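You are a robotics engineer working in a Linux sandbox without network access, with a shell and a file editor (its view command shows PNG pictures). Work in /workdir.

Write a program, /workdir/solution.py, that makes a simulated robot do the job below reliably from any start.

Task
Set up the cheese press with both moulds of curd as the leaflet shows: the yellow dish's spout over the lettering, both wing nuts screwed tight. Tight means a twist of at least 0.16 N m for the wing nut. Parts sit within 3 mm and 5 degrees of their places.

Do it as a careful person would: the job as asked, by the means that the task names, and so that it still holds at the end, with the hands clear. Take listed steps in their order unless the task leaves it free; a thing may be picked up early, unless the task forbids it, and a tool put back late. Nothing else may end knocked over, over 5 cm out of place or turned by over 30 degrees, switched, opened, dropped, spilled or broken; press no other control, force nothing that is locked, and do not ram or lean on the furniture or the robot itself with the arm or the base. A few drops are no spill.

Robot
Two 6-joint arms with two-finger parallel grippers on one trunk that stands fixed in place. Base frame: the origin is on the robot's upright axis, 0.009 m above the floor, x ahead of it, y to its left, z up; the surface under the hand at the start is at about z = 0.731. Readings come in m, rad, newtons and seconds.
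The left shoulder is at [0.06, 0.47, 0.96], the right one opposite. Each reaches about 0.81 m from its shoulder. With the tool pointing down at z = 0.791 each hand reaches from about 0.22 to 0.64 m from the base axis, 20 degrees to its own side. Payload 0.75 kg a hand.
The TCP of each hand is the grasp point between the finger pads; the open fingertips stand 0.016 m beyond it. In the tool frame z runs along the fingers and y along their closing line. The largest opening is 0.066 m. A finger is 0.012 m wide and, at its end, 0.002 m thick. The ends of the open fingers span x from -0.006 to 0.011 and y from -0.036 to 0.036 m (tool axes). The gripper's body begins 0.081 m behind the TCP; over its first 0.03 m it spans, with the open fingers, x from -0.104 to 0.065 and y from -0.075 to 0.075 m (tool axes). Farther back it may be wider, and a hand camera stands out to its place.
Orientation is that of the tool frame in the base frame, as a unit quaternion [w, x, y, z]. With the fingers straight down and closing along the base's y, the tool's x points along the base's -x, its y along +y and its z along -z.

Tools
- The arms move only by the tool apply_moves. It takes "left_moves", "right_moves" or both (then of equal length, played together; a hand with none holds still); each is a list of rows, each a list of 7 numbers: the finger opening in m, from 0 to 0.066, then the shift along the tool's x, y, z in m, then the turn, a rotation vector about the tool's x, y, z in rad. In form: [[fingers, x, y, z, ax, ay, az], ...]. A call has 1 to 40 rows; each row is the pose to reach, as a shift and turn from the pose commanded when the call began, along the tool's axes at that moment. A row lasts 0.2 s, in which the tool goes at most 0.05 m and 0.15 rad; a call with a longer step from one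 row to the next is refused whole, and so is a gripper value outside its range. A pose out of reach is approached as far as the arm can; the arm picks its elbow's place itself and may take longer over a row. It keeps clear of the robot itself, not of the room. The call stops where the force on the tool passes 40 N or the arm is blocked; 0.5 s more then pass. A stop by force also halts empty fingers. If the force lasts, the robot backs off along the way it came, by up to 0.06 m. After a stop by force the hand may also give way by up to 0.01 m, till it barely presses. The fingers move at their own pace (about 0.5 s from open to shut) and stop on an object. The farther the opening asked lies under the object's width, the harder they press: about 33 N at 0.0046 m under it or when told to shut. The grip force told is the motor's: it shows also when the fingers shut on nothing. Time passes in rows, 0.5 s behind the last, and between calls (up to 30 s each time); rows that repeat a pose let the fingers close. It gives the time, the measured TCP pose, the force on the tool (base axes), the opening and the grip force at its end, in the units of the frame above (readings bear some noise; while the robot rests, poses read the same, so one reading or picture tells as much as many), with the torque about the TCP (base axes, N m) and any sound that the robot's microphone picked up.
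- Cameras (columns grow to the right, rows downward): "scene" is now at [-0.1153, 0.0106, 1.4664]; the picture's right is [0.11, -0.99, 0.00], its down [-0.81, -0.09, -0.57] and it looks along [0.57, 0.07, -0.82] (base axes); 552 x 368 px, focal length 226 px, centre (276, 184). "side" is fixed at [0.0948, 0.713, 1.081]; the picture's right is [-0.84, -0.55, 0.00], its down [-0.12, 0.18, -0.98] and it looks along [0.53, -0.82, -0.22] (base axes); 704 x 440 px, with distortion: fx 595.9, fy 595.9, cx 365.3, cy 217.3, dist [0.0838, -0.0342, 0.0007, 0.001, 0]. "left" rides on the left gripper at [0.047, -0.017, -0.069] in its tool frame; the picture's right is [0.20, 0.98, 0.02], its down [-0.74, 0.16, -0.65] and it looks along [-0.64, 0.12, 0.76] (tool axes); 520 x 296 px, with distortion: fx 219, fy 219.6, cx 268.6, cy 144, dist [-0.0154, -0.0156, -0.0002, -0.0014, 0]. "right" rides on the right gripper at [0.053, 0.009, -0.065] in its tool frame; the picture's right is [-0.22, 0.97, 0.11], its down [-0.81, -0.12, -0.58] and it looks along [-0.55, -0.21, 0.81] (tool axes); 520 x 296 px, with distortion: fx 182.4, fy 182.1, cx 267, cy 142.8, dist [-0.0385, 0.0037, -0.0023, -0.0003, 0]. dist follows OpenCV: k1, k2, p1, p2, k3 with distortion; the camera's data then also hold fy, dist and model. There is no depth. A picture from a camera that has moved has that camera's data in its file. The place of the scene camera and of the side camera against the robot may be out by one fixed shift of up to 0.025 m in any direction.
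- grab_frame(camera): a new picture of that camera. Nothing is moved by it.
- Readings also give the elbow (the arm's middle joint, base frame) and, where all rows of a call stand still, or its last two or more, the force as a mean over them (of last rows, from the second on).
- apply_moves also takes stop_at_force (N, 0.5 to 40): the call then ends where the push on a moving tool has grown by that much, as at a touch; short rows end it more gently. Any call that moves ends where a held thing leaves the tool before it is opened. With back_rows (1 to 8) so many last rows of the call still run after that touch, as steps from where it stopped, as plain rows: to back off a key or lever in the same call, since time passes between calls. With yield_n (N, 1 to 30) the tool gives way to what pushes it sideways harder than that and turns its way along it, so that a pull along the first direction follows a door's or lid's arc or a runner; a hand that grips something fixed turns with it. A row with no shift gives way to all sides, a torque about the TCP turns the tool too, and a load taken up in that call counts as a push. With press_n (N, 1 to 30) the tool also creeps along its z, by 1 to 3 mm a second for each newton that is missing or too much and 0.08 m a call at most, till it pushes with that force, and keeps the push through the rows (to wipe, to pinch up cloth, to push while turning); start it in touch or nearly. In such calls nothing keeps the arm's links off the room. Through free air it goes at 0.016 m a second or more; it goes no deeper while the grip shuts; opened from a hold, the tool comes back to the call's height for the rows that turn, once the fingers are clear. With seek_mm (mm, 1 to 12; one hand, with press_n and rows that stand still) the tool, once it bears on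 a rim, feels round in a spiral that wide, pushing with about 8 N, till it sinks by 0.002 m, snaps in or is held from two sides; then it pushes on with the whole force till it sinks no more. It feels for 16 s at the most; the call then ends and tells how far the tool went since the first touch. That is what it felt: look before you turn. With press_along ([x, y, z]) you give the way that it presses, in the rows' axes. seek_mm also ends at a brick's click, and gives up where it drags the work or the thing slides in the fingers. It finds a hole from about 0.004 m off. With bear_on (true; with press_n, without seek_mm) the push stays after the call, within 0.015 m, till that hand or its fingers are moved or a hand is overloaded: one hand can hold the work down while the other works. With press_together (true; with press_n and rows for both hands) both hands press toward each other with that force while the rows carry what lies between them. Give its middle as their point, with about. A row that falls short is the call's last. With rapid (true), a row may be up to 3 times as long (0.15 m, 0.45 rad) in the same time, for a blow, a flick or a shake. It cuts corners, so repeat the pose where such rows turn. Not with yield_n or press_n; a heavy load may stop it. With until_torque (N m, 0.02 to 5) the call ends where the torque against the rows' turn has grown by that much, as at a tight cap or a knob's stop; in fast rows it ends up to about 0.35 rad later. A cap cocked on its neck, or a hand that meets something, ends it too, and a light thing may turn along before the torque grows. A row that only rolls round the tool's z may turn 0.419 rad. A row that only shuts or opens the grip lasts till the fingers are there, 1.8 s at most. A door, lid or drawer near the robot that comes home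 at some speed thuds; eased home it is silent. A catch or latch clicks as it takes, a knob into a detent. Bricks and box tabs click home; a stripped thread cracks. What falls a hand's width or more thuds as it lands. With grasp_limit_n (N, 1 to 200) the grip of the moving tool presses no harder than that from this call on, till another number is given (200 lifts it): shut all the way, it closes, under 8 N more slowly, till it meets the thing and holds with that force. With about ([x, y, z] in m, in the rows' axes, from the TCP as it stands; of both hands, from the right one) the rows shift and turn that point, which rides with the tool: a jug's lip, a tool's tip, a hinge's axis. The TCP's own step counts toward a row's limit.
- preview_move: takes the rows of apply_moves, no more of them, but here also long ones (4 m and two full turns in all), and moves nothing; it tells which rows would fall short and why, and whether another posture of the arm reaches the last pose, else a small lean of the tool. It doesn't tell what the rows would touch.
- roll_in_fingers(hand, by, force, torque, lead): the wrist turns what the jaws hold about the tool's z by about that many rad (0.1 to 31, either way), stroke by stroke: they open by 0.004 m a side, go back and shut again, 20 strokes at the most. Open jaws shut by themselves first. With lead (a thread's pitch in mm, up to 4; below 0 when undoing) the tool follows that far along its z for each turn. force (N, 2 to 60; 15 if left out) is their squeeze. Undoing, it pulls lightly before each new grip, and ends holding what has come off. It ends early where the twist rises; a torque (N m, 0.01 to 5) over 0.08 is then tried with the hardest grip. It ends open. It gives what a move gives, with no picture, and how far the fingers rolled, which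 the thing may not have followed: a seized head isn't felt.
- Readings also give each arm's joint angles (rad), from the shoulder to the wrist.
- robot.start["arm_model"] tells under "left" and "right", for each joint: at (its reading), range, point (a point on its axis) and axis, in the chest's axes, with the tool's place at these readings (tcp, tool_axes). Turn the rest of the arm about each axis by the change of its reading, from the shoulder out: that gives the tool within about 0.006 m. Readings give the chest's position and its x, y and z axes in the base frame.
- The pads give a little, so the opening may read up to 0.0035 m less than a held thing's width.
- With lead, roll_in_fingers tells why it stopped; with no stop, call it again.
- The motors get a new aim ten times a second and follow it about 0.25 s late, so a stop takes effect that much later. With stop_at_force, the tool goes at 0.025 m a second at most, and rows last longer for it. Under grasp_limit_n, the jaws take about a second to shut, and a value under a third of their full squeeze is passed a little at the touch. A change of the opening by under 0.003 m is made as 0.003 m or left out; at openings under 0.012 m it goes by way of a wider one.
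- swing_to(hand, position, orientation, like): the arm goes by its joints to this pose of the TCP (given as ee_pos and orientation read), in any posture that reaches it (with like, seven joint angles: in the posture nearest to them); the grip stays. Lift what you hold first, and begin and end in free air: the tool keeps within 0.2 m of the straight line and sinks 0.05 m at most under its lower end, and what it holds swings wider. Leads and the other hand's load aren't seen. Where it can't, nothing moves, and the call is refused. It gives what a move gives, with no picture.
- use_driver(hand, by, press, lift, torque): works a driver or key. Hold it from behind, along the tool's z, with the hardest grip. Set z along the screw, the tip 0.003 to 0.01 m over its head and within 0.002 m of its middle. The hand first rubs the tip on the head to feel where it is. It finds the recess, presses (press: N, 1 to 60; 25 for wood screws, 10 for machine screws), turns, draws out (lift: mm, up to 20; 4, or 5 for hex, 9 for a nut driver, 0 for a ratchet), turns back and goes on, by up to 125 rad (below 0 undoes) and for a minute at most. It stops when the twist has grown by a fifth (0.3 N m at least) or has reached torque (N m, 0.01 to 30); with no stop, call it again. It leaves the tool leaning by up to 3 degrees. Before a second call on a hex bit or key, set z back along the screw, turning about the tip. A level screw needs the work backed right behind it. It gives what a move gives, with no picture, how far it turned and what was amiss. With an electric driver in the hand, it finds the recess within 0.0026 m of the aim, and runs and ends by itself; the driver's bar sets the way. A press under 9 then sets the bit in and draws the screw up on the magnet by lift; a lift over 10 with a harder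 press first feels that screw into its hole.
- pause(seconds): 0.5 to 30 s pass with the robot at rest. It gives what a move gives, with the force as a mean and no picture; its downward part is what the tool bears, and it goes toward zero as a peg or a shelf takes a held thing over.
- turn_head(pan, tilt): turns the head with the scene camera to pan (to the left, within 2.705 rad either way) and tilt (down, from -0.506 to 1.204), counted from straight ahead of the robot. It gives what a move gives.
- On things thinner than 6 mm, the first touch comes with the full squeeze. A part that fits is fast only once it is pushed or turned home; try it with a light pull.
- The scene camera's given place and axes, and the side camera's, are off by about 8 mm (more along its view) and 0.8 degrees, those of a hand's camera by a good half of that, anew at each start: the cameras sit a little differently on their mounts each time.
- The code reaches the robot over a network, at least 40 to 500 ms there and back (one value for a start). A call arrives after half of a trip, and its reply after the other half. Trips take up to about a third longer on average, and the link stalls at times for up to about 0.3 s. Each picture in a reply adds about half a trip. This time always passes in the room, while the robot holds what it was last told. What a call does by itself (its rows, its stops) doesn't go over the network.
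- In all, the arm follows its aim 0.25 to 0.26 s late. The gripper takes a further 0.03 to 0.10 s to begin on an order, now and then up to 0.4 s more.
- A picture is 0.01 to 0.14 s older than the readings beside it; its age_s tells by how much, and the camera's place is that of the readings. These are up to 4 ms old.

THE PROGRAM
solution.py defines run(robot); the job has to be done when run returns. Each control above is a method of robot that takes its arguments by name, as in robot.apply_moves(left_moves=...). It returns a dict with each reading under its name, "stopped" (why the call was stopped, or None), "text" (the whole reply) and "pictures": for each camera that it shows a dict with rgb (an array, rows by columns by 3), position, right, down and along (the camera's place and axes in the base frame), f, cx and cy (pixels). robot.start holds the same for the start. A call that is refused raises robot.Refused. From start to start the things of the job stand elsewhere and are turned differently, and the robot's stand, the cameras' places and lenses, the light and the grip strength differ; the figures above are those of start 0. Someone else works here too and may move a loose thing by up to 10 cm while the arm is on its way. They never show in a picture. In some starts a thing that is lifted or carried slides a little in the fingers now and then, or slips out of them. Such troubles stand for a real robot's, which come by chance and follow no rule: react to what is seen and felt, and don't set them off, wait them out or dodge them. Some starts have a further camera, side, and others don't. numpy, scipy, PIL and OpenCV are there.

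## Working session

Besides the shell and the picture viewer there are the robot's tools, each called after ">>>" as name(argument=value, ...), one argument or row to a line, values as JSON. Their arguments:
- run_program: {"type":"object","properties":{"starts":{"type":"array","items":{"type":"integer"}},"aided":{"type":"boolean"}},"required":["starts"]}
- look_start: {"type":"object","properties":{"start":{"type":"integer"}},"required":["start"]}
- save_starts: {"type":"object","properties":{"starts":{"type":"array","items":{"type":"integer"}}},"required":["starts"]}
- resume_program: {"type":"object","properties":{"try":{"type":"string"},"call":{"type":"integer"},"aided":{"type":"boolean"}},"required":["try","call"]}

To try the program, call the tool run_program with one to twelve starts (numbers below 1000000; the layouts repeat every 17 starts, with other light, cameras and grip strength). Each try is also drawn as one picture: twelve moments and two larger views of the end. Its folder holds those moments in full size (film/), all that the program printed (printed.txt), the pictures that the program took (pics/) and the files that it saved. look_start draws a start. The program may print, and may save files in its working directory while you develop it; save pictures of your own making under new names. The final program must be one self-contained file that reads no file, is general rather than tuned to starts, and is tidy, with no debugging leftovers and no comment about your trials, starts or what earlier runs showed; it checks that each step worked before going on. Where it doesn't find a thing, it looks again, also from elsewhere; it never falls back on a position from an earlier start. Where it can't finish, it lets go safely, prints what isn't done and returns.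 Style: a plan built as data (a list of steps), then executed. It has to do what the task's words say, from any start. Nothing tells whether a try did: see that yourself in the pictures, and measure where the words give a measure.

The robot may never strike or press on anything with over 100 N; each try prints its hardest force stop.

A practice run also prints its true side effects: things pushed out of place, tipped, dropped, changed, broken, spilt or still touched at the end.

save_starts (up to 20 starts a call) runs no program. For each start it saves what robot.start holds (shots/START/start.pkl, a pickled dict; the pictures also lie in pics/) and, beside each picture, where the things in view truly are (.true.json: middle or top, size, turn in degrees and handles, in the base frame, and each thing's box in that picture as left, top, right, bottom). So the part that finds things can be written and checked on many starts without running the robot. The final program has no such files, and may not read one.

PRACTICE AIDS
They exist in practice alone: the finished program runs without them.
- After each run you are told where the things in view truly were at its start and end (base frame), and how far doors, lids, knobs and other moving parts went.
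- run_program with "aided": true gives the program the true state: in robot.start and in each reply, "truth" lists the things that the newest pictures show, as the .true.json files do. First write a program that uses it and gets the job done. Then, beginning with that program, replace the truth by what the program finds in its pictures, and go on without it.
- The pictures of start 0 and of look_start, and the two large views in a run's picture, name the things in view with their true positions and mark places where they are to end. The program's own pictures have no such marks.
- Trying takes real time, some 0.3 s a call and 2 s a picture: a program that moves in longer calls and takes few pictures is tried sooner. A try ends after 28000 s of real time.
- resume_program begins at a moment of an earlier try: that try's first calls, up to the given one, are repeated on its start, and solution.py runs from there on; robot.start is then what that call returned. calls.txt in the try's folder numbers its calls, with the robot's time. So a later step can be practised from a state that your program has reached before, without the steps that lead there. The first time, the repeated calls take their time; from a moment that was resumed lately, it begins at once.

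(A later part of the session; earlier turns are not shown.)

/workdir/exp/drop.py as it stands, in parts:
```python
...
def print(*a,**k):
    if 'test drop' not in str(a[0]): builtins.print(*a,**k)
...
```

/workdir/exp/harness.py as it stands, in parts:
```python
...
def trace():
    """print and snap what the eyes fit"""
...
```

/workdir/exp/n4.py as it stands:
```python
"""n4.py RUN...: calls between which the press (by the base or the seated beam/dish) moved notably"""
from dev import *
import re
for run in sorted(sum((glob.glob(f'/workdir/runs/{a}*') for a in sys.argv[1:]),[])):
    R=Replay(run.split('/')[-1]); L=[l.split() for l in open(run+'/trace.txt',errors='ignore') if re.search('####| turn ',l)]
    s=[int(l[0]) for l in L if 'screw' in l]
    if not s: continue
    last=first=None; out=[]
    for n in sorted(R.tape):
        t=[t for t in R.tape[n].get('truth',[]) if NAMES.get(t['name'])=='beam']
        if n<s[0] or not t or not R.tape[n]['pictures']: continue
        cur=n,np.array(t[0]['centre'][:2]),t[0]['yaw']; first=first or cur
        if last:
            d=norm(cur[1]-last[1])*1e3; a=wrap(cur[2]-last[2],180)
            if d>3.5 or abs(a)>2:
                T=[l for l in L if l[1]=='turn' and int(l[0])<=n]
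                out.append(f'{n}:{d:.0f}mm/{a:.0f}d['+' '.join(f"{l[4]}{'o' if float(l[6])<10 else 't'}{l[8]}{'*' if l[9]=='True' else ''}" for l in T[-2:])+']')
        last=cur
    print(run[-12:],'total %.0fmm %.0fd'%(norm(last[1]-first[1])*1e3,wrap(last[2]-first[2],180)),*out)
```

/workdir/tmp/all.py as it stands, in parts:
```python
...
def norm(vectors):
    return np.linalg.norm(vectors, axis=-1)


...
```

>>> run_program(
  starts=[127,128,129,130,131,132,133,134,135,136,137,138],
  aided=true,
)

```text
start 127: the program ran to its end; ended at 1552 s after 744 calls; force stops 0; side effects: none; picture: runs/050_start127/film.png
truly, at the start (base frame, m): whey dish middle [0.44, 0.193, 0.773], turned 77.0 degrees; filled curd mould middle [0.428, -0.281, 0.796], turned -56.0 degrees; wooden follower middle [0.69, 0.211, 0.786], turned -147.0 degrees; filled curd mould middle [0.421, -0.443, 0.796], turned 94.0 degrees; wooden follower middle [0.639, 0.353, 0.786], turned 103.0 degrees; press beam middle [0.644, -0.035, 0.771], turned 80.0 degrees; wing nut middle [0.608, -0.298, 0.773], turned -67.0 degrees; wing nut middle [0.601, -0.49, 0.773], turned -98.0 degrees; cheese press base middle [0.506, -0.074, 0.848], turned -91.0 degrees; press parts board middle [0.546, -0.075, 0.759], turned -91.0 degrees
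truly, at the end (base frame, m): whey dish middle [0.49, -0.075, 0.808], turned -92.0 degrees; filled curd mould middle [0.507, -0.033, 0.836], turned -79.0 degrees; wooden follower middle [0.503, -0.116, 0.876], turned -131.0 degrees; filled curd mould middle [0.503, -0.116, 0.836], turned 106.0 degrees; wooden follower middle [0.507, -0.033, 0.876], turned 48.0 degrees; press beam middle [0.505, -0.074, 0.911], turned 88.0 degrees; wing nut middle [0.508, 0.033, 0.933], turned -47.0 degrees; wing nut middle [0.503, -0.183, 0.933], turned -22.0 degrees
Could not put the dish on the base, spout over the lettering: the dish does not go in.
Could not stand the right mould in the dish: the right arm was stopped: stopped in row 5 (right hand): the held thing left the tool; the commanded pose is now the measured one.
undone []

start 128: the program ran to its end; ended at 1520 s after 695 calls; force stops 0; side effects: none; picture: runs/050_start128/film.png
truly, at the start (base frame, m): whey dish middle [0.345, 0.186, 0.753], turned -127.0 degrees; filled curd mould middle [0.516, 0.172, 0.779], turned 75.0 degrees; wooden follower middle [0.416, -0.23, 0.769], turned 20.0 degrees; filled curd mould middle [0.651, 0.194, 0.779], turned 6.0 degrees; wooden follower middle [0.501, -0.429, 0.769], turned -30.0 degrees; press beam middle [0.66, -0.064, 0.754], turned 96.0 degrees; wing nut middle [0.639, -0.267, 0.756], turned -67.0 degrees; wing nut middle [0.629, -0.463, 0.756], turned 153.0 degrees; cheese press base middle [0.497, -0.062, 0.829], turned -86.0 degrees; press parts board middle [0.536, -0.059, 0.743], turned -86.0 degrees
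truly, at the end (base frame, m): whey dish middle [0.482, -0.066, 0.79], turned -86.0 degrees; filled curd mould middle [0.499, -0.107, 0.818], turned 58.0 degrees; wooden follower middle [0.494, -0.024, 0.857], turned 79.0 degrees; filled curd mould middle [0.494, -0.025, 0.818], turned 66.0 degrees; wooden follower middle [0.5, -0.107, 0.857], turned -134.0 degrees; press beam middle [0.497, -0.066, 0.891], turned 94.0 degrees; wing nut middle [0.488, 0.04, 0.913], turned -60.0 degrees; wing nut middle [0.504, -0.17, 0.913], turned 1.0 degrees
Could not lower the beam over the studs: the beam has shifted.
Could not lower the beam over the studs: the beam has shifted.
Could not lower the beam over the studs: the fingers missed the beam.
Could not lower the beam over the studs: the beam is no longer where it was.
undone []

start 129: the program ran to its end; ended at 1397 s after 650 calls; force stops 0; side effects: none; picture: runs/050_start129/film.png
truly, at the start (base frame, m): whey dish middle [0.367, 0.296, 0.764], turned 174.0 degrees; filled curd mould middle [0.419, -0.165, 0.787], turned -148.0 degrees; wooden follower middle [0.596, 0.297, 0.777], turned -22.0 degrees; filled curd mould middle [0.4, -0.318, 0.783], turned 5.0 degrees; wooden follower middle [0.605, 0.425, 0.777], turned -121.0 degrees; press beam middle [0.608, 0.055, 0.763], turned 113.0 degrees; wing nut middle [0.637, -0.128, 0.764], turned -27.0 degrees; wing nut middle [0.583, -0.352, 0.764], turned -126.0 degrees; cheese press base middle [0.484, 0.029, 0.837], turned -83.0 degrees; press parts board middle [0.523, 0.033, 0.751], turned -83.0 degrees
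truly, at the end (base frame, m): whey dish middle [0.472, 0.028, 0.798], turned -84.0 degrees; filled curd mould middle [0.482, 0.07, 0.826], turned 167.0 degrees; wooden follower middle [0.49, -0.01, 0.864], turned 33.0 degrees; filled curd mould middle [0.49, -0.01, 0.826], turned -178.0 degrees; wooden follower middle [0.482, 0.07, 0.864], turned -63.0 degrees; press beam middle [0.486, 0.03, 0.898], turned 96.0 degrees; wing nut middle [0.475, 0.133, 0.92], turned -97.0 degrees; wing nut middle [0.497, -0.075, 0.92], turned -145.0 degrees
undone []

start 130: the program ran to its end; ended at 1351 s after 631 calls; force stops 0; side effects: none; picture: runs/050_start130/film.png
truly, at the start (base frame, m): whey dish middle [0.479, 0.184, 0.756], turned -125.0 degrees; filled curd mould middle [0.676, 0.128, 0.778], turned -14.0 degrees; wooden follower middle [0.679, 0.204, 0.768], turned 23.0 degrees; filled curd mould middle [0.369, -0.491, 0.778], turned 145.0 degrees; wooden follower middle [0.477, -0.341, 0.768], turned -26.0 degrees; press beam middle [0.637, -0.167, 0.754], turned 85.0 degrees; wing nut middle [0.567, -0.327, 0.756], turned 51.0 degrees; wing nut middle [0.499, -0.493, 0.756], turned -63.0 degrees; cheese press base middle [0.495, -0.159, 0.827], turned -94.0 degrees; press parts board middle [0.533, -0.162, 0.743], turned -94.0 degrees
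truly, at the end (base frame, m): whey dish middle [0.47, -0.156, 0.789], turned -90.0 degrees; filled curd mould middle [0.483, -0.116, 0.816], turned 86.0 degrees; wooden follower middle [0.483, -0.116, 0.854], turned 40.0 degrees; filled curd mould middle [0.483, -0.196, 0.816], turned -4.0 degrees; wooden follower middle [0.483, -0.196, 0.854], turned -81.0 degrees; press beam middle [0.483, -0.155, 0.887], turned 90.0 degrees; wing nut middle [0.484, -0.053, 0.909], turned -91.0 degrees; wing nut middle [0.484, -0.259, 0.909], turned -43.0 degrees
Could not put the dish on the base, spout over the lettering: the dish is no longer where it was.
undone []

start 131: the program ran to its end; ended at 1169 s after 592 calls; force stops 0; side effects: none; picture: runs/050_start131/film.png
truly, at the start (base frame, m): whey dish middle [0.392, 0.23, 0.755], turned 178.0 degrees; filled curd mould middle [0.642, 0.235, 0.778], turned 70.0 degrees; wooden follower middle [0.427, -0.362, 0.768], turned -41.0 degrees; filled curd mould middle [0.516, 0.302, 0.778], turned -140.0 degrees; wooden follower middle [0.388, -0.225, 0.768], turned -165.0 degrees; press beam middle [0.617, -0.076, 0.753], turned 99.0 degrees; wing nut middle [0.64, -0.245, 0.755], turned -58.0 degrees; wing nut middle [0.509, -0.4, 0.755], turned -154.0 degrees; cheese press base middle [0.48, -0.054, 0.83], turned -90.0 degrees; press parts board middle [0.52, -0.054, 0.741], turned -90.0 degrees
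truly, at the end (base frame, m): whey dish middle [0.466, -0.056, 0.79], turned -90.0 degrees; filled curd mould middle [0.48, -0.097, 0.818], turned 7.0 degrees; wooden follower middle [0.48, -0.097, 0.858], turned -96.0 degrees; filled curd mould middle [0.481, -0.015, 0.818], turned 164.0 degrees; wooden follower middle [0.48, -0.014, 0.858], turned -101.0 degrees; press beam middle [0.479, -0.056, 0.892], turned 90.0 degrees; wing nut middle [0.481, 0.052, 0.915], turned -149.0 degrees; wing nut middle [0.479, -0.163, 0.915], turned 156.0 degrees
undone []

start 132: the program ran to its end; ended at 1619 s after 635 calls; force stops 0; side effects: none; picture: runs/050_start132/film.png
truly, at the start (base frame, m): whey dish middle [0.388, 0.114, 0.764], turned -149.0 degrees; filled curd mould middle [0.441, -0.329, 0.789], turned -147.0 degrees; wooden follower middle [0.651, 0.1, 0.779], turned -21.0 degrees; filled curd mould middle [0.5, -0.495, 0.789], turned 154.0 degrees; wooden follower middle [0.555, 0.127, 0.779], turned 46.0 degrees; press beam middle [0.619, -0.122, 0.764], turned 90.0 degrees; wing nut middle [0.533, -0.321, 0.766], turned 23.0 degrees; wing nut middle [0.597, -0.509, 0.766], turned -63.0 degrees; cheese press base middle [0.507, -0.134, 0.841], turned -92.0 degrees; press parts board middle [0.547, -0.136, 0.752], turned -92.0 degrees
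truly, at the end (base frame, m): whey dish middle [0.485, -0.131, 0.801], turned -89.0 degrees; filled curd mould middle [0.499, -0.088, 0.829], turned 161.0 degrees; wooden follower middle [0.5, -0.171, 0.868], turned 147.0 degrees; filled curd mould middle [0.5, -0.172, 0.829], turned -145.0 degrees; wooden follower middle [0.5, -0.089, 0.868], turned 13.0 degrees; press beam middle [0.5, -0.131, 0.903], turned 90.0 degrees; wing nut middle [0.498, -0.024, 0.926], turned 58.0 degrees; wing nut middle [0.5, -0.239, 0.926], turned -14.0 degrees
Could not put a wing nut on the right stud: the nut is no longer where it was.
undone []

start 133: the program ran to its end; ended at 1527 s after 614 calls; force stops 0; side effects: none; picture: runs/050_start133/film.png
truly, at the start (base frame, m): whey dish middle [0.397, 0.149, 0.754], turned -13.0 degrees; filled curd mould middle [0.547, 0.264, 0.777], turned -149.0 degrees; wooden follower middle [0.475, -0.329, 0.767], turned -59.0 degrees; filled curd mould middle [0.386, -0.521, 0.777], turned -166.0 degrees; wooden follower middle [0.67, 0.205, 0.767], turned 118.0 degrees; press beam middle [0.635, -0.134, 0.752], turned 93.0 degrees; wing nut middle [0.634, -0.33, 0.754], turned 60.0 degrees; wing nut middle [0.56, -0.529, 0.754], turned 178.0 degrees; cheese press base middle [0.488, -0.158, 0.829], turned -89.0 degrees; press parts board middle [0.527, -0.157, 0.74], turned -89.0 degrees; leaflet middle [0.807, -0.174, 0.863], turned -88.0 degrees
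truly, at the end (base frame, m): whey dish middle [0.471, -0.158, 0.789], turned -88.0 degrees; filled curd mould middle [0.484, -0.115, 0.817], turned 19.0 degrees; wooden follower middle [0.488, -0.199, 0.856], turned -24.0 degrees; filled curd mould middle [0.488, -0.199, 0.817], turned 37.0 degrees; wooden follower middle [0.484, -0.115, 0.856], turned 140.0 degrees; press beam middle [0.486, -0.158, 0.891], turned 92.0 degrees; wing nut middle [0.483, -0.05, 0.913], turned -32.0 degrees; wing nut middle [0.49, -0.265, 0.913], turned -1.0 degrees
Could not put a follower on the right curd: the follower is no longer where it was.
undone []

start 134: the program ran to its end; ended at 1443 s after 707 calls; force stops 0; side effects: none; picture: runs/050_start134/film.png
truly, at the start (base frame, m): whey dish middle [0.422, 0.297, 0.758], turned 163.0 degrees; filled curd mould middle [0.595, 0.222, 0.781], turned -180.0 degrees; wooden follower middle [0.471, -0.219, 0.771], turned -20.0 degrees; filled curd mould middle [0.457, -0.38, 0.781], turned -83.0 degrees; wooden follower middle [0.708, 0.322, 0.767], turned -12.0 degrees; press beam middle [0.652, -0.169, 0.756], turned -86.0 degrees; wing nut middle [0.547, -0.224, 0.758], turned -119.0 degrees; wing nut middle [0.611, -0.293, 0.758], turned 75.0 degrees; cheese press base middle [0.498, 0.002, 0.833], turned -91.0 degrees; press parts board middle [0.538, 0.001, 0.744], turned -91.0 degrees; oak tile frame middle [0.355, 0.005, 0.652], turned -91.0 degrees; tile parts board middle [0.393, 0.004, 0.643], turned -91.0 degrees
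truly, at the end (base frame, m): whey dish middle [0.484, 0.001, 0.793], turned -92.0 degrees; filled curd mould middle [0.499, 0.043, 0.821], turned 176.0 degrees; wooden follower middle [0.497, -0.04, 0.86], turned -91.0 degrees; filled curd mould middle [0.497, -0.041, 0.821], turned -172.0 degrees; wooden follower middle [0.499, 0.043, 0.86], turned 7.0 degrees; press beam middle [0.498, 0.001, 0.895], turned -92.0 degrees; wing nut middle [0.501, 0.108, 0.918], turned -97.0 degrees; wing nut middle [0.495, -0.107, 0.918], turned 69.0 degrees
Could not put a follower on the right curd: the follower is no longer where it was.
Could not lower the beam over the studs: the beam sits too awkwardly in the fingers.
undone []

start 135: the program ran to its end; ended at 1338 s after 618 calls; force stops 0; side effects: none; picture: runs/050_start135/film.png
truly, at the start (base frame, m): whey dish middle [0.422, 0.25, 0.757], turned -96.0 degrees; filled curd mould middle [0.38, -0.269, 0.774], turned 62.0 degrees; wooden follower middle [0.569, 0.222, 0.77], turned -10.0 degrees; filled curd mould middle [0.382, -0.388, 0.774], turned -150.0 degrees; wooden follower middle [0.588, 0.3, 0.77], turned -5.0 degrees; press beam middle [0.63, -0.151, 0.755], turned 75.0 degrees; wing nut middle [0.521, -0.256, 0.757], turned -146.0 degrees; wing nut middle [0.539, -0.351, 0.757], turned 77.0 degrees; cheese press base middle [0.499, -0.073, 0.83], turned -87.0 degrees; press parts board middle [0.538, -0.071, 0.744], turned -87.0 degrees
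truly, at the end (base frame, m): whey dish middle [0.482, -0.073, 0.791], turned -87.0 degrees; filled curd mould middle [0.495, -0.031, 0.819], turned -50.0 degrees; wooden follower middle [0.498, -0.112, 0.857], turned 23.0 degrees; filled curd mould middle [0.498, -0.113, 0.819], turned 78.0 degrees; wooden follower middle [0.495, -0.032, 0.857], turned 38.0 degrees; press beam middle [0.497, -0.072, 0.891], turned 93.0 degrees; wing nut middle [0.492, 0.032, 0.913], turned -89.0 degrees; wing nut middle [0.502, -0.178, 0.913], turned -12.0 degrees
Could not put the dish on the base, spout over the lettering: the dish is no longer where it was.
undone []

start 136: the program ran to its end; ended at 1795 s after 815 calls; force stops 0; side effects: none; picture: runs/050_start136/film.png
truly, at the start (base frame, m): whey dish middle [0.437, 0.109, 0.752], turned -144.0 degrees; filled curd mould middle [0.558, -0.497, 0.776], turned -4.0 degrees; wooden follower middle [0.721, 0.275, 0.767], turned 86.0 degrees; filled curd mould middle [0.621, 0.184, 0.776], turned 15.0 degrees; wooden follower middle [0.47, -0.366, 0.767], turned -145.0 degrees; press beam middle [0.696, -0.257, 0.752], turned 104.0 degrees; wing nut middle [0.58, -0.372, 0.754], turned 117.0 degrees; wing nut middle [0.632, -0.436, 0.754], turned -148.0 degrees; cheese press base middle [0.559, -0.155, 0.827], turned -90.0 degrees; press parts board middle [0.598, -0.156, 0.741], turned -90.0 degrees
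truly, at the end (base frame, m): whey dish middle [0.542, -0.151, 0.788], turned -90.0 degrees; filled curd mould middle [0.556, -0.191, 0.815], turned -129.0 degrees; wooden follower middle [0.557, -0.11, 0.854], turned -143.0 degrees; filled curd mould middle [0.557, -0.11, 0.815], turned -143.0 degrees; wooden follower middle [0.556, -0.192, 0.854], turned -141.0 degrees; press beam middle [0.555, -0.151, 0.887], turned 90.0 degrees; wing nut middle [0.555, -0.047, 0.909], turned 112.0 degrees; wing nut middle [0.555, -0.256, 0.909], turned 172.0 degrees
Could not lower the beam over the studs: the beam does not sit right.
Could not put a wing nut on the right stud: the nut is no longer where it was.
undone []

start 137: the program ran to its end; ended at 1285 s after 568 calls; force stops 0; side effects: none; picture: runs/050_start137/film.png
truly, at the start (base frame, m): whey dish middle [0.443, 0.151, 0.757], turned 159.0 degrees; filled curd mould middle [0.4, -0.263, 0.78], turned 143.0 degrees; wooden follower middle [0.354, -0.031, 0.765], turned -84.0 degrees; filled curd mould middle [0.451, -0.475, 0.78], turned -6.0 degrees; wooden follower middle [0.687, 0.246, 0.765], turned -74.0 degrees; press beam middle [0.599, -0.167, 0.755], turned 76.0 degrees; wing nut middle [0.528, -0.309, 0.757], turned 167.0 degrees; wing nut middle [0.653, -0.374, 0.757], turned -33.0 degrees; cheese press base middle [0.481, -0.084, 0.831], turned -90.0 degrees; press parts board middle [0.52, -0.084, 0.743], turned -90.0 degrees
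truly, at the end (base frame, m): whey dish middle [0.467, -0.084, 0.792], turned -90.0 degrees; filled curd mould middle [0.482, -0.042, 0.819], turned 115.0 degrees; wooden follower middle [0.482, -0.125, 0.859], turned 148.0 degrees; filled curd mould middle [0.482, -0.126, 0.819], turned 30.0 degrees; wooden follower middle [0.481, -0.042, 0.859], turned -77.0 degrees; press beam middle [0.48, -0.084, 0.893], turned 90.0 degrees; wing nut middle [0.481, 0.022, 0.916], turned -45.0 degrees; wing nut middle [0.481, -0.191, 0.916], turned 166.0 degrees
undone []

start 138: the program ran to its end; ended at 1175 s after 577 calls; force stops 0; side effects: none; picture: runs/050_start138/film.png
truly, at the start (base frame, m): whey dish middle [0.521, 0.155, 0.758], turned -55.0 degrees; filled curd mould middle [0.69, 0.063, 0.78], turned 107.0 degrees; wooden follower middle [0.41, -0.018, 0.77], turned -100.0 degrees; filled curd mould middle [0.333, -0.543, 0.776], turned -87.0 degrees; wooden follower middle [0.399, -0.435, 0.77], turned -21.0 degrees; press beam middle [0.658, -0.172, 0.756], turned -98.0 degrees; wing nut middle [0.499, -0.43, 0.758], turned 151.0 degrees; wing nut middle [0.578, -0.618, 0.758], turned -38.0 degrees; cheese press base middle [0.493, -0.21, 0.829], turned -97.0 degrees; press parts board middle [0.531, -0.214, 0.745], turned -97.0 degrees; tile parts board middle [0.386, -0.198, 0.644], turned -97.0 degrees
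truly, at the end (base frame, m): whey dish middle [0.473, -0.208, 0.791], turned -95.0 degrees; filled curd mould middle [0.49, -0.17, 0.818], turned 37.0 degrees; wooden follower middle [0.489, -0.17, 0.856], turned 131.0 degrees; filled curd mould middle [0.483, -0.249, 0.818], turned -29.0 degrees; wooden follower middle [0.483, -0.249, 0.856], turned 100.0 degrees; press beam middle [0.486, -0.21, 0.889], turned -95.0 degrees; wing nut middle [0.495, -0.108, 0.91], turned 156.0 degrees; wing nut middle [0.478, -0.312, 0.91], turned -142.0 degrees
undone []
```

```bash
cd /workdir/exp && python n4.py 050; python end.py 050; grep -a -c "turn " ../runs/050*/trace.txt; for r in ../runs/050*; do echo $r; grep -a -E "turn |gap|####" $r/trace.txt | awk '/screw/{f=1} f' | tail -9 | cut -c1-110; done | head -60
```

```text
050_start127 total 2mm -1d
050_start128 total 4mm 0d
050_start129 total 3mm 0d
050_start130 total 12mm 5d
050_start131 total 2mm 0d
050_start132 total 7mm 3d
050_start133 total 3mm 2d
050_start134 total 1mm -1d
050_start135 total 2mm 0d
050_start136 total 6mm 0d
050_start137 total 2mm 0d
050_start138 total 8mm 2d
50_start127 743 d[-0.4 -0.8]-1 m[1.3 -1.6] m[-0.3  0.5] f[1.3 -1.6] f[-0.3  0.5] b[1.  -0.5]-1 worst 2.0 nuts [22.1, 22.1]
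50_start128 694 d[0.1 0.3]-0 m[-0.7 -0.2] m[-1.3  1. ] f[-0.8  0.8] f[-0.3  1.1] b[-1.1  0.9]-0 worst 1.7 nuts [22.6, 22.6]
50_start129 649 d[0.5 0.3]-0 m[2.1 -0.1] m[-0.1  0.3] f[2.1 -0.1] f[-0.1  0.3] b[1.  0.1]-0 worst 2.1 nuts [22.7, 22.7]
50_start130 630 d[0. 0.]0 m[0.4 -1. ] m[-0.4 -1. ] f[0.4 -1. ] f[-0.4 -1. ] b[1. -1.]0 worst 1.4 nuts [23.1, 23.1]
50_start131 591 d[-0.6  0.7]1 m[0.8 0.4] m[-1.8  0.6] f[0.8 0.4] f[-0.8 -0.4] b[-0.5 -1. ]1 worst 1.9 nuts [23.1, 23.1]
50_start132 634 d[0.6 0.7]0 m[1.7 0.6] m[1.3 0.4] f[2.7 0.6] f[0.3 1.4] b[0.5 1. ]-1 worst 2.8 nuts [23.2, 23.2]
50_start133 613 d[0.  -0.9]0 m[0.7 0.1] m[0.3 -1.1] f[0.7 0.1] f[0.3 -1.1] b[-0.5 -0.5]0 worst 1.2 nuts [22.1, 22.1]
50_start134 706 d[0.1 0.7]-0 m[0.8 0.2] m[0.2 -0.2] f[1.8 0.1] f[0.2 -0.2] b[0.5 -0. ]-0 worst 1.8 nuts [23.1, 23.1]
50_start135 617 d[0.7 -0.6]0 m[1.3 -0.9] m[0.7 -0. ] f[2.3 -0.9] f[-0.3 -0. ] b[1. 0.]0 worst 2.5 nuts [22.6, 22.6]
50_start136 814 d[0.5 1.2]0 m[1.5 1. ] m[0.5 2. ] f[0.5 1. ] f[0.5 2. ] b[0.5 0. ]0 worst 2.1 nuts [22.8, 22.8]
50_start137 567 d[0.5 0.6]0 m[0.4 1. ] m[0.6 1. ] f[1.4 1. ] f[0.6 0. ] b[0.5 -1. ]0 worst 1.7 nuts [23.3, 23.3]
50_start138 576 d[0.9 0.4]-0 m[1.1 -0.2] m[-0.1  0.2] f[1.1 -0.2] f[-0.2 -0.8] b[-0.  -0.5]-0 worst 1.2 nuts [22.2, 22.2]
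../runs/050_start127/trace.txt:43
../runs/050_start128/trace.txt:42
../runs/050_start129/trace.txt:50
../runs/050_start130/trace.txt:37
../runs/050_start131/trace.txt:38
../runs/050_start132/trace.txt:40
../runs/050_start133/trace.txt:39
../runs/050_start134/trace.txt:47
../runs/050_start135/trace.txt:39
../runs/050_start136/trace.txt:48
../runs/050_start137/trace.txt:39
../runs/050_start138/trace.txt:36
../runs/050_start127
722 gap 3.9 [0.504, -0.182, 0.934] rel 73
726 turn right lean 0 w 50.6 by 176 True
729 gap 3.9 [0.503, -0.182, 0.933] rel 78
733 turn right lean 0 w 50.6 by 4 True
736 gap 3.5 [0.503, -0.183, 0.933] rel 72
740 turn right lean 0 w 50.6 by 9 True
743 gap 3.5 [0.503, -0.183, 0.933] rel 70
743 ####  take the hands away clock 1544.6 cpu 168 real 1938
744 #### end cpu 168 real 1942
../runs/050_start128
673 gap 4.9 [0.504, -0.17, 0.913] rel 69
677 turn right lean 0 w 49.5 by 156 True
680 gap 4.0 [0.503, -0.17, 0.913] rel 93
684 turn right lean 0 w 49.5 by 6 True
687 gap 3.9 [0.503, -0.17, 0.913] rel 87
691 turn right lean 0 w 49.5 by 9 True
694 gap 3.1 [0.504, -0.17, 0.913] rel 87
694 ####  take the hands away clock 1512.5 cpu 181 real 1866
695 #### end cpu 181 real 1871
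../runs/050_start129
626 gap 5.5 [0.497, -0.075, 0.92] rel 173
630 turn right lean -25 w 3.2 by 65 True
633 gap 4.6 [0.497, -0.075, 0.92] rel 119
638 turn right lean -25 w 3.2 by 2 True
641 gap 1.9 [0.497, -0.075, 0.92] rel 119
646 turn right lean -25 w 3.2 by 1 True
649 gap 2.8 [0.497, -0.075, 0.92] rel 119
649 ####  take the hands away clock 1388.8 cpu 135 real 1749
650 #### end cpu 135 real 1753
../runs/050_start130
609 gap 3.2 [0.485, -0.258, 0.909] rel 64
613 turn right lean 0 w 48.3 by 14 True
616 gap 2.4 [0.485, -0.259, 0.909] rel 50
620 turn right lean 0 w 48.3 by 4 True
623 gap 2.0 [0.484, -0.259, 0.909] rel 48
627 turn right lean 0 w 48.3 by 4 True
630 gap 1.8 [0.484, -0.259, 0.909] rel 47
630 ####  take the hands away clock 1345.2 cpu 151 real 1708
631 #### end cpu 151 real 1711
../runs/050_start131
569 gap 3.5 [0.481, -0.162, 0.915] rel 79
573 turn right lean 0 w 50.7 by 8 True
576 gap 3.1 [0.481, -0.162, 0.915] rel 71
581 turn right lean 0 w 50.7 by 3 True
584 gap 3.3 [0.479, -0.163, 0.915] rel 68
588 turn right lean 0 w 50.7 by 3 True
591 gap 3.2 [0.479, -0.163, 0.915] rel 66
591 ####  take the hands away clock 1161.8 cpu 129 real 1570
592 #### end cpu 129 real 1573
../runs/050_start132
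613 gap 4.1 [0.5, -0.239, 0.926] rel 67
617 turn right lean 0 w 50.6 by 167 True
620 gap 3.5 [0.5, -0.239, 0.926] rel 80
624 turn right lean 0 w 50.6 by 4 True
627 gap 3.1 [0.5, -0.239, 0.926] rel 77
631 turn right lean 0 w 50.6 by 3 True
634 gap 2.7 [0.5, -0.239, 0.926] rel 75
634 ####  take the hands away clock 1611.3 cpu 188 real 1902
635 #### end cpu 188 real 1906
```

```bash
cd /workdir && grep -a -n -E "SETBACK|== transfer beam|LOST|FOUND|locate beam" runs/050_start128/trace.txt | cut -c1-200; echo; grep -a -E "SETBACK|LOST|FOUND" runs/050_start127/trace.txt runs/050_start136/trace.txt runs/050_start134/trace.txt| cut -c1-220
```

```text
67:255 == transfer beam right pad [-112.8    0.    13.6] lean 30 cant -21 cost 73.8 [639.1 -85.9 743.7]
68:261 locate beam 0.47 err [47.2  4.6 -0.7] tilt 0.2/0 w 44.1 
69:261 SETBACK Setback('the beam has shifted') ['fit:2119', 'pick:1992']
71:264 == transfer beam left pad [112.8   0.   14.2] lean 42 cant -21 cost 75.7 [611.2  69.6 743.7]
72:268 locate beam 0.49 err [37.3 87.8  1.6] tilt 0.1/0 w 44.1 
73:268 SETBACK Setback('the beam has shifted') ['fit:2119', 'pick:1992']
75:271 == transfer beam left pad [ 0.   0.  14.2] lean 42 cant -21 cost 16.9 
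76:275 locate beam 0.43 err [35.2 87.1  2.4] tilt 0.1/0 w 44.1 
77:280 locate beam 0.4 err [34.5 86.7  3.4] tilt 0.2/0 w 44.1 
78:284 SETBACK Setback('the fingers missed the beam') ['fit:2119', 'pick:1997']
80:289 == transfer beam left pad [19.4  0.  12.3] lean 40 cant -16 cost 15.6 
81:293 locate beam 0.36 err [40.4 -8.   5.9] tilt 0.2/0 w 44.1 
82:293 LOST beam [647.5  85.6 747.7]
83:293 SETBACK Setback('the beam is no longer where it was') ['fit:2119', 'pick:1990']
87:317 FOUND beam [613.8  -2.4 753.4] 0 press [-54.  124.2  10. ]
88:317 == transfer beam left pad [38.9  0.  10.2] lean 46 cant -10 cost 27.6 
89:323 locate beam 0.81 err [-0.1 -2.3  0.1] tilt 0.0/0 w 44.1 
90:327 locate beam 0.8 err [-0.  -2.5  0.4] tilt 0.0/0 w 44.1 
91:332 locate beam 0.82 err [-0.2 -1.2  1.6] tilt 6.0/11 w 30.4 ('pad', array([-38.2,   0.1,   9.1]))
92:335 locate beam 0.84 err [ 0.  -1.   0.5] tilt 3.3/6 w 30.4 ('pad', array([-38.5,   0.1,   7.9]))
96:350 locate beam 0.74 err [-0.6 -0.9  0.4] tilt 0.3/0 w 30.4 ('pad', array([-38.3,  -0.3,   8.5]))
99:354 locate beam 0.75 err [-1.1 -0.5  1.1] tilt 2.2/2 w 30.4 ('pad', array([-38.3,  -0.1,   8.3]))
102:359 locate beam 0.75 err [-0.2 -0.6  0.2] tilt 0.3/1 w 30.4 ('pad', array([-38.1,  -0.2,   8.7]))

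runs/050_start127/trace.txt:149 SETBACK Setback('the dish does not go in') ['fit:2121', 'insert:2092']
runs/050_start127/trace.txt:229 SETBACK Stopped('the right arm was stopped: stopped in row 5 (right hand): the held thing left the tool; the commanded pose is now the measured one') ['fit:2119', 'pick:1999', 'rise:1379',
runs/050_start127/trace.txt:230 LOST mould [ 419.3 -444.   796.9]
runs/050_start127/trace.txt:250 FOUND mould [ 419.3 -442.4  797. ] 0 press [372.7 -79.8  34.6]
runs/050_start136/trace.txt:124 LOST mould [ 546.2 -503.9  742.2]
runs/050_start136/trace.txt:144 FOUND mould [ 546.3 -503.1  776. ] 0 press [343.3  -8.   33.4]
runs/050_start136/trace.txt:373 SETBACK Setback('the beam does not sit right') ['fit:2121', 'insert:2096', 'check_seat:2106']
runs/050_start136/trace.txt:455 LOST nut [ 620.9 -443.4  742.1]
runs/050_start136/trace.txt:455 SETBACK Setback('the nut is no longer where it was') ['fit:2119', 'pick:1990']
runs/050_start136/trace.txt:476 FOUND nut [ 574.4 -390.4  753.8] 0 press [236.2  28.4  12.1]
runs/050_start134/trace.txt:194 LOST follower [ 466.5 -220.3  746. ]
runs/050_start134/trace.txt:194 SETBACK Setback('the follower is no longer where it was') ['fit:2119', 'pick:1990']
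runs/050_start134/trace.txt:213 FOUND follower [ 449.9 -303.6  770.8] 0 press [306.4 -38.1  25.3]
runs/050_start134/trace.txt:258 SETBACK Setback('the beam sits too awkwardly in the fingers') ['fit:2121', 'insert:2080', 'carry:2040']
```

```bash
cd /workdir && python - <<'E'
import glob,re,numpy as np,collections
D=collections.defaultdict(list)
for f in sorted(glob.glob('runs/04[2389]*/trace.txt')+glob.glob('runs/050*/trace.txt')):
    for l in open(f,errors='ignore'):
        m=re.match(r'(\d+) locate (\w+) ([-\d.]+) err \[(.*?)\] tilt ([\d.]+)/(\S+) w ([\d.]+) *$',l)
        if m:
            e=np.linalg.norm([float(x) for x in m[4].split()]); 
            D[m[2]].append((float(m[3]),e,f[5:17],int(m[1]),float(m[7])))
for k,v in D.items():
    good=np.array([a[0] for a in v if a[1]<9]); bad=sorted([(a[0],round(a[1]),a[2],a[3]) for a in v if a[1]>=9 and a[0]>.3])
    print(k,len(good),'good pct',np.percentile(good,[0,1,5,25,50]).round(2),'bad',bad)
E
grep -n "CONVINCING" src/*.py | head -3
```

```text
dish 181 good pct [0.73 0.74 0.76 0.79 0.82] bad [(0.8, 9, '049_start126', 135), (0.83, 9, '049_start126', 133)]
mould 271 good pct [0.45 0.48 0.56 0.68 0.74] bad [(0.33, 103, '049_start126', 286), (0.4, 11, '049_start126', 397), (0.41, 484, '049_start87/', 585), (0.44, 11, '049_start126', 394), (0.56, 13, '050_start136', 197), (0.59, 13, '050_start136', 194), (0.65, 9, '043_start80/', 124), (0.66, 9, '043_start85/', 100), (0.67, 9, '042_start68/', 96), (0.67, 9, '042_start69/', 270), (0.68, 14, '043_start85/', 153), (0.7, 14, '043_start85/', 151), (0.73, 9, '042_start69/', 266), (0.73, 9, '043_start85/', 104), (0.74, 10, '048_start86/', 131), (0.74, 11, '042_start75/', 96), (0.75, 9, '042_start69/', 241), (0.75, 10, '049_start126', 472), (0.76, 9, '050_start137', 125), (0.77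, 10, '049_start87/', 252), (0.77, 10, '050_start137', 123), (0.77, 11, '042_start75/', 99), (0.77, 11, '049_start126', 177), (0.77, 12, '049_start87/', 363), (0.77, 14, '042_start68/', 160), (0.78, 9, '042_start69/', 237), (0.78, 9, '049_start126', 424), (0.78, 14, '042_start68/', 162), (0.79, 9, '049_start126', 476), (0.79, 10, '048_start86/', 128), (0.79, 11, '049_start126', 174), (0.79, 12, '049_start87/', 367), (0.81, 10, '050_start138', 156), (0.81, 11, '043_start92/', 98), (0.82, 11, '043_start92/', 95), (0.84, 9, '049_start87/', 256), (0.85, 10, '042_start70/', 162), (0.86, 10, '042_start70/', 160), (0.87, 10, '050_start138', 158)]
follower 238 good pct [0.57 0.63 0.7  0.75 0.79] bad [(0.38, 14, '049_start126', 904), (0.7, 10, '043_start92/', 159), (0.73, 19, '049_start88/', 760), (0.74, 9, '043_start85/', 181), (0.74, 9, '049_start124', 538), (0.74, 11, '043_start85/', 232), (0.75, 9, '049_start124', 535), (0.75, 9, '050_start138', 218), (0.76, 9, '049_start126', 759), (0.76, 10, '042_start75/', 154), (0.76, 10, '050_start138', 220), (0.76, 11, '050_start136', 280), (0.77, 11, '043_start85/', 228), (0.78, 9, '043_start92/', 155), (0.78, 10, '042_start68/', 189), (0.78, 11, '042_start68/', 239), (0.78, 11, '042_start68/', 241), (0.78, 11, '050_start136', 277), (0.79, 9, '042_start75/', 152), (0.79, 9, '049_start126', 793), (0.8, 10, '043_start85/', 184), (0.82, 9, '049_start126', 795), (0.82, 10, '042_start70/', 225), (0.82, 10, '049_start126', 721), (0.83, 10, '042_start70/', 223), (0.84, 9, '042_start68/', 191), (0.85, 10, '049_start126', 724)]
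beam 120 good pct [0.67 0.68 0.71 0.76 0.8 ] bad [(0.36, 42, '050_start128', 293), (0.4, 93, '050_start128', 280), (0.43, 94, '050_start128', 275), (0.45, 28, '048_start117', 252), (0.47, 47, '050_start128', 261), (0.49, 95, '050_start128', 268), (0.57, 9, '049_start88/', 934), (0.58, 9, '049_start88/', 929), (0.64, 17, '049_start88/', 948), (0.69, 9, '043_start92/', 228), (0.69, 9, '049_start125', 626), (0.7, 9, '049_start125', 542), (0.71, 14, '050_start136', 373), (0.71, 27, '043_start92/', 223), (0.73, 9, '049_start125', 537), (0.74, 9, '049_start125', 622), (0.76, 19, '048_start114', 222), (0.78, 10, '042_start69/', 381), (0.78, 11, '043_start85/', 264), (0.78, 11, '043_start85/', 268), (0.79, 10, '042_start69/', 376), (0.79, 12, '042_start68/', 272), (0.8, 10, '050_start136', 335), (0.81, 9, '050_start138', 251), (0.81, 9, '050_start138', 255), (0.81, 10, '050_start136', 340), (0.82, 10, '043_start92/', 233), (0.82, 10, '043_start92/', 238), (0.82, 12, '042_start68/', 275), (0.83, 9, '043_start85/', 290)]
nut 2169 good pct [0.21 0.48 0.53 0.61 0.66] bad [(0.44, 255, '049_start125', 825), (0.45, 12, '050_start136', 604), (0.45, 13, '050_start136', 531), (0.46, 12, '043_start85/', 553), (0.47, 10, '050_start136', 666), (0.47, 11, '050_start136', 568), (0.47, 11, '050_start136', 618), (0.48, 9, '050_start136', 654), (0.48, 10, '042_start68/', 514), (0.48, 11, '050_start136', 580), (0.48, 11, '050_start136', 678), (0.48, 12, '050_start136', 592), (0.48, 251, '049_start125', 829), (0.49, 11, '042_start68/', 538), (0.5, 11, '042_start68/', 476), (0.5, 12, '042_start68/', 464), (0.5, 12, '050_start136', 544), (0.5, 13, '042_start68/', 416), (0.51, 10, '050_start136', 630), (0.51, 11, '050_start136', 518), (0.51, 11, '050_start136', 556), (0.51, 11, '050_start136', 642), (0.52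, 11, '042_start68/', 404), (0.52, 11, '042_start68/', 502), (0.52, 12, '042_start68/', 428), (0.52, 12, '042_start68/', 488), (0.52, 12, '043_start85/', 502), (0.53, 9, '042_start75/', 374), (0.53, 11, '042_start68/', 526), (0.53, 11, '042_start68/', 704), (0.53, 12, '042_start68/', 392), (0.53, 12, '042_start68/', 440), (0.53, 12, '043_start85/', 453), (0.53, 12, '043_start85/', 539), (0.53, 13, '043_start85/', 466), (0.54, 11, '042_start68/', 380), (0.54, 11, '042_start68/', 452), (0.54, 11, '042_start68/', 698), (0.54, 12, '042_start68/', 692), (0.54, 12, '043_start85/', 478), (0.54, 13, '043_start85/', 405), (0.54, 13, '043_start85/', 441), (0.54, 13, '043_start85/', 490), (0.55, 9, '042_start75/', 494), (0.55, 10, '042_start68/', 565), (0.55, 10, '042_start68/', 686), (0.55, 11, '042_start68/', 680), (0.55, 12, '043_start85/', 526), (0.55, 13, '043_start85/', 417), (0.56, 11, '043_start85/', 612), (0.56, 12, '043_start85/', 514), (0.57, 9, '042_start75/', 350), (0.57, 11, '042_start68/', 368), (0.57, 11, '042_start68/', 758), (0.57, 11, '043_start85/', 581), (0.57, 12, '042_start68/', 544), (0.57, 12, '043_start85/', 604), (0.57, 255, '049_start125', 998), (0.58, 11, '042_start68/', 551), (0.58, 11, '042_start68/', 752), (0.58, 12, '043_start85/', 392), (0.59, 9, '050_start134', 532), (0.59, 10, '050_start136', 814), (0.59, 11, '042_start68/', 746), (0.59, 11, '043_start85/', 566), (0.59, 11, '043_start85/', 596), (0.59, 11, '043_start92/', 527), (0.59, 12, '043_start85/', 429), (0.59, 12, '043_start85/', 620), (0.6, 9, '042_start75/', 482), (0.6, 9, '050_start134', 472), (0.6, 10, '043_start92/', 361), (0.6, 11, '042_start68/', 740), (0.61, 9, '042_start68/', 656), (0.61, 9, '042_start75/', 386), (0.61, 9, '050_start137', 468), (0.61, 10, '042_start68/', 558), (0.61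, 10, '042_start68/', 649), (0.61, 10, '050_start136', 807), (0.61, 10, '050_start137', 475), (0.61, 11, '042_start68/', 674), (0.61, 11, '042_start68/', 710), (0.61, 197, '042_start79/', 446), (0.61, 253, '049_start125', 1002), (0.62, 9, '042_start68/', 635), (0.62, 9, '042_start75/', 470), (0.62, 9, '043_start92/', 349), (0.62, 9, '043_start92/', 426), (0.62, 9, '043_start92/', 501), (0.62, 9, '048_start86/', 525), (0.62, 10, '042_start68/', 671), (0.62, 11, '042_start68/', 572), (0.62, 11, '042_start68/', 722), (0.62, 12, '043_start85/', 636), (0.62, 12, '050_start136', 720), (0.62, 13, '043_start85/', 654), (0.63, 9, '042_start75/', 410), (0.63, 9, '050_start134', 448), (0.63, 10, '042_start68/', 628), (0.63, 11, '042_start68/', 716), (0.63, 11, '042_start68/', 728), (0.63, 11, '042_start68/', 734), (0.63, 11, '050_start136', 714), (0.63, 12, '042_start68/', 579), (0.64, 9, '043_start92/', 343), (0.64, 9, '043_start92/', 386), (0.64, 9, '043_start92/', 439), (0.64, 9, '043_start92/', 475), (0.64, 9, '043_start92/', 489), (0.64, 9, '048_start86/', 342), (0.64, 9, '050_start134', 508), (0.64, 9, '050_start137', 559), (0.64, 10, '043_start92/', 513), (0.64, 10, '050_start138', 562), (0.64, 10, '050_start138', 569), (0.64, 11, '043_start85/', 559), (0.64, 12, '050_start136', 738), (0.64, 12, '050_start136', 750), (0.65, 9, '042_start68/', 663), (0.65, 9, '043_start92/', 463), (0.65, 9, '050_start134', 460), (0.65, 10, '042_start68/', 593), (0.65, 10, '042_start68/', 600), (0.65, 10, '042_start68/', 607), (0.65, 10, '042_start68/', 642), (0.65, 10, '050_start136', 800), (0.65, 10, '050_start138', 576), (0.65, 11, '042_start68/', 586), (0.65, 12, '050_start136', 726), (0.65, 12, '050_start136', 732), (0.65, 12, '050_start136', 744), (0.65, 12, '050_start136', 786), (0.65,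 13, '043_start85/', 680), (0.65, 13, '043_start85/', 728), (0.66, 9, '042_start75/', 344), (0.66, 9, '050_start134', 418), (0.66, 10, '042_start68/', 621), (0.66, 10, '042_start75/', 515), (0.66, 10, '050_start137', 479), (0.66, 10, '050_start137', 552), (0.66, 11, '043_start85/', 644), (0.66, 11, '050_start136', 768), (0.66, 11, '050_start136', 780), (0.66, 12, '050_start136', 482), (0.66, 12, '050_start136', 762), (0.66, 14, '043_start85/', 704), (0.67, 9, '042_start75/', 488), (0.67, 9, '043_start92/', 355), (0.67, 9, '043_start92/', 507), (0.67, 9, '050_start137', 291), (0.67, 10, '042_start75/', 501), (0.67, 10, '048_start86/', 313), (0.67, 10, '050_start136', 708), (0.67, 11, '043_start85/', 547), (0.67, 11, '043_start85/', 647), (0.67, 12, '050_start136', 792), (0.67, 12, '050_start138', 323), (0.67, 13, '042_start68/', 338), (0.67, 13, '043_start85/', 668), (0.67, 13, '043_start85/', 686), (0.67, 13, '043_start85/', 710), (0.67, 14, '043_start85/', 698), (0.68, 9, '043_start92/', 418), (0.68, 9, '043_start92/', 495), (0.68, 10, '048_start86/', 316), (0.68, 11, '042_start68/', 374), (0.68, 11, '042_start70/', 335), (0.68, 11, '043_start85/', 589), (0.68, 12, '043_start85/', 423), (0.68, 12, '043_start85/', 484), (0.68, 12, '050_start136', 774), (0.68, 12, '050_start138', 319), (0.68, 13, '043_start85/', 734), (0.68, 14, '043_start85/', 692), (0.69, 9, '042_start70/', 604), (0.69, 9, '043_start92/', 483), (0.69, 10, '042_start68/', 520), (0.69, 10, '042_start70/', 307), (0.69, 10, '043_start85/', 532), (0.69, 10, '048_start86/', 500), (0.69, 10, '050_start136', 705), (0.69, 11, '042_start68/', 398), (0.69, 11, '042_start75/', 508), (0.69, 12, '043_start85/', 398), (0.69, 12, '043_start85/', 447), (0.69, 12, '043_start85/', 520), (0.69, 12, '043_start92/', 520), (0.69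, 12, '050_start136', 756), (0.69, 13, '043_start85/', 674), (0.69, 13, '043_start85/', 722), (0.69, 14, '043_start85/', 660), (0.7, 9, '043_start92/', 469), (0.7, 10, '050_start136', 672), (0.7, 11, '042_start68/', 508), (0.7, 11, '043_start85/', 386), (0.7, 11, '043_start85/', 411), (0.7, 11, '043_start85/', 496), (0.7, 11, '043_start85/', 508), (0.7, 11, '043_start85/', 748), (0.7, 11, '043_start85/', 755), (0.7, 12, '043_start85/', 435), (0.7, 12, '043_start85/', 472), (0.7, 12, '050_start136', 478), (0.71, 9, '042_start70/', 305), (0.71, 9, '050_start134', 502), (0.71, 9, '050_start138', 291), (0.71, 10, '042_start68/', 532), (0.71, 10, '050_start136', 691), (0.71, 10, '050_start136', 698), (0.71, 10, '050_start137', 294), (0.71, 11, '043_start85/', 574), (0.71, 11, '050_start136', 598), (0.71, 11, '050_start136', 684), (0.71, 12, '043_start85/', 324), (0.71, 12, '043_start85/', 741), (0.72, 9, '042_start75/', 296), (0.72, 10, '042_start68/', 446), (0.72, 10, '043_start92/', 336), (0.72, 11, '042_start70/', 333), (0.72, 11, '050_start136', 636), (0.72, 12, '043_start85/', 459), (0.72, 13, '042_start68/', 341), (0.72, 14, '043_start85/', 716), (0.73, 10, '050_start136', 512), (0.73, 10, '050_start136', 610), (0.73, 10, '050_start136', 624), (0.73, 10, '050_start136', 660), (0.73, 11, '042_start68/', 458), (0.73, 11, '042_start68/', 470), (0.73, 11, '042_start68/', 482), (0.73, 11, '042_start68/', 494), (0.73, 11, '042_start68/', 779), (0.73, 12, '042_start68/', 410), (0.73, 12, '050_start136', 419), (0.74, 10, '050_start136', 648), (0.74, 11, '042_start68/', 434), (0.74, 11, '042_start68/', 765), (0.74, 11, '042_start68/', 772), (0.74, 11, '043_start85/', 628), (0.74, 11, '050_start136', 586), (0.74, 12, '042_start68/', 307), (0.74, 12, '042_start68/', 422), (0.74, 12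, '043_start85/', 326), (0.74, 12, '043_start92/', 535), (0.75, 9, '042_start69/', 422), (0.75, 10, '050_start136', 550), (0.75, 10, '050_start136', 562), (0.75, 11, '042_start68/', 386), (0.75, 12, '050_start136', 423), (0.76, 9, '042_start75/', 298), (0.76, 9, '043_start92/', 306), (0.76, 10, '042_start69/', 463), (0.76, 11, '050_start136', 574), (0.76, 12, '042_start68/', 309), (0.76, 14, '043_start85/', 357), (0.77, 10, '042_start69/', 465), (0.77, 10, '050_start136', 525), (0.77, 13, '043_start85/', 354), (0.78, 9, '042_start69/', 425), (0.78, 11, '050_start136', 538)]
src/30_scene.py:118:CONVINCING = {"dish": 0.55, "beam": 0.62, "mould": 0.42, "follower": 0.45, "nut": 0.35}
src/30_scene.py:294:        return part if score > CONVINCING[kind] else None
src/62_searching.py:78:                yield likeness(swarm.views[:3], [part], scene.parts) - CONVINCING[part.kind], part
```

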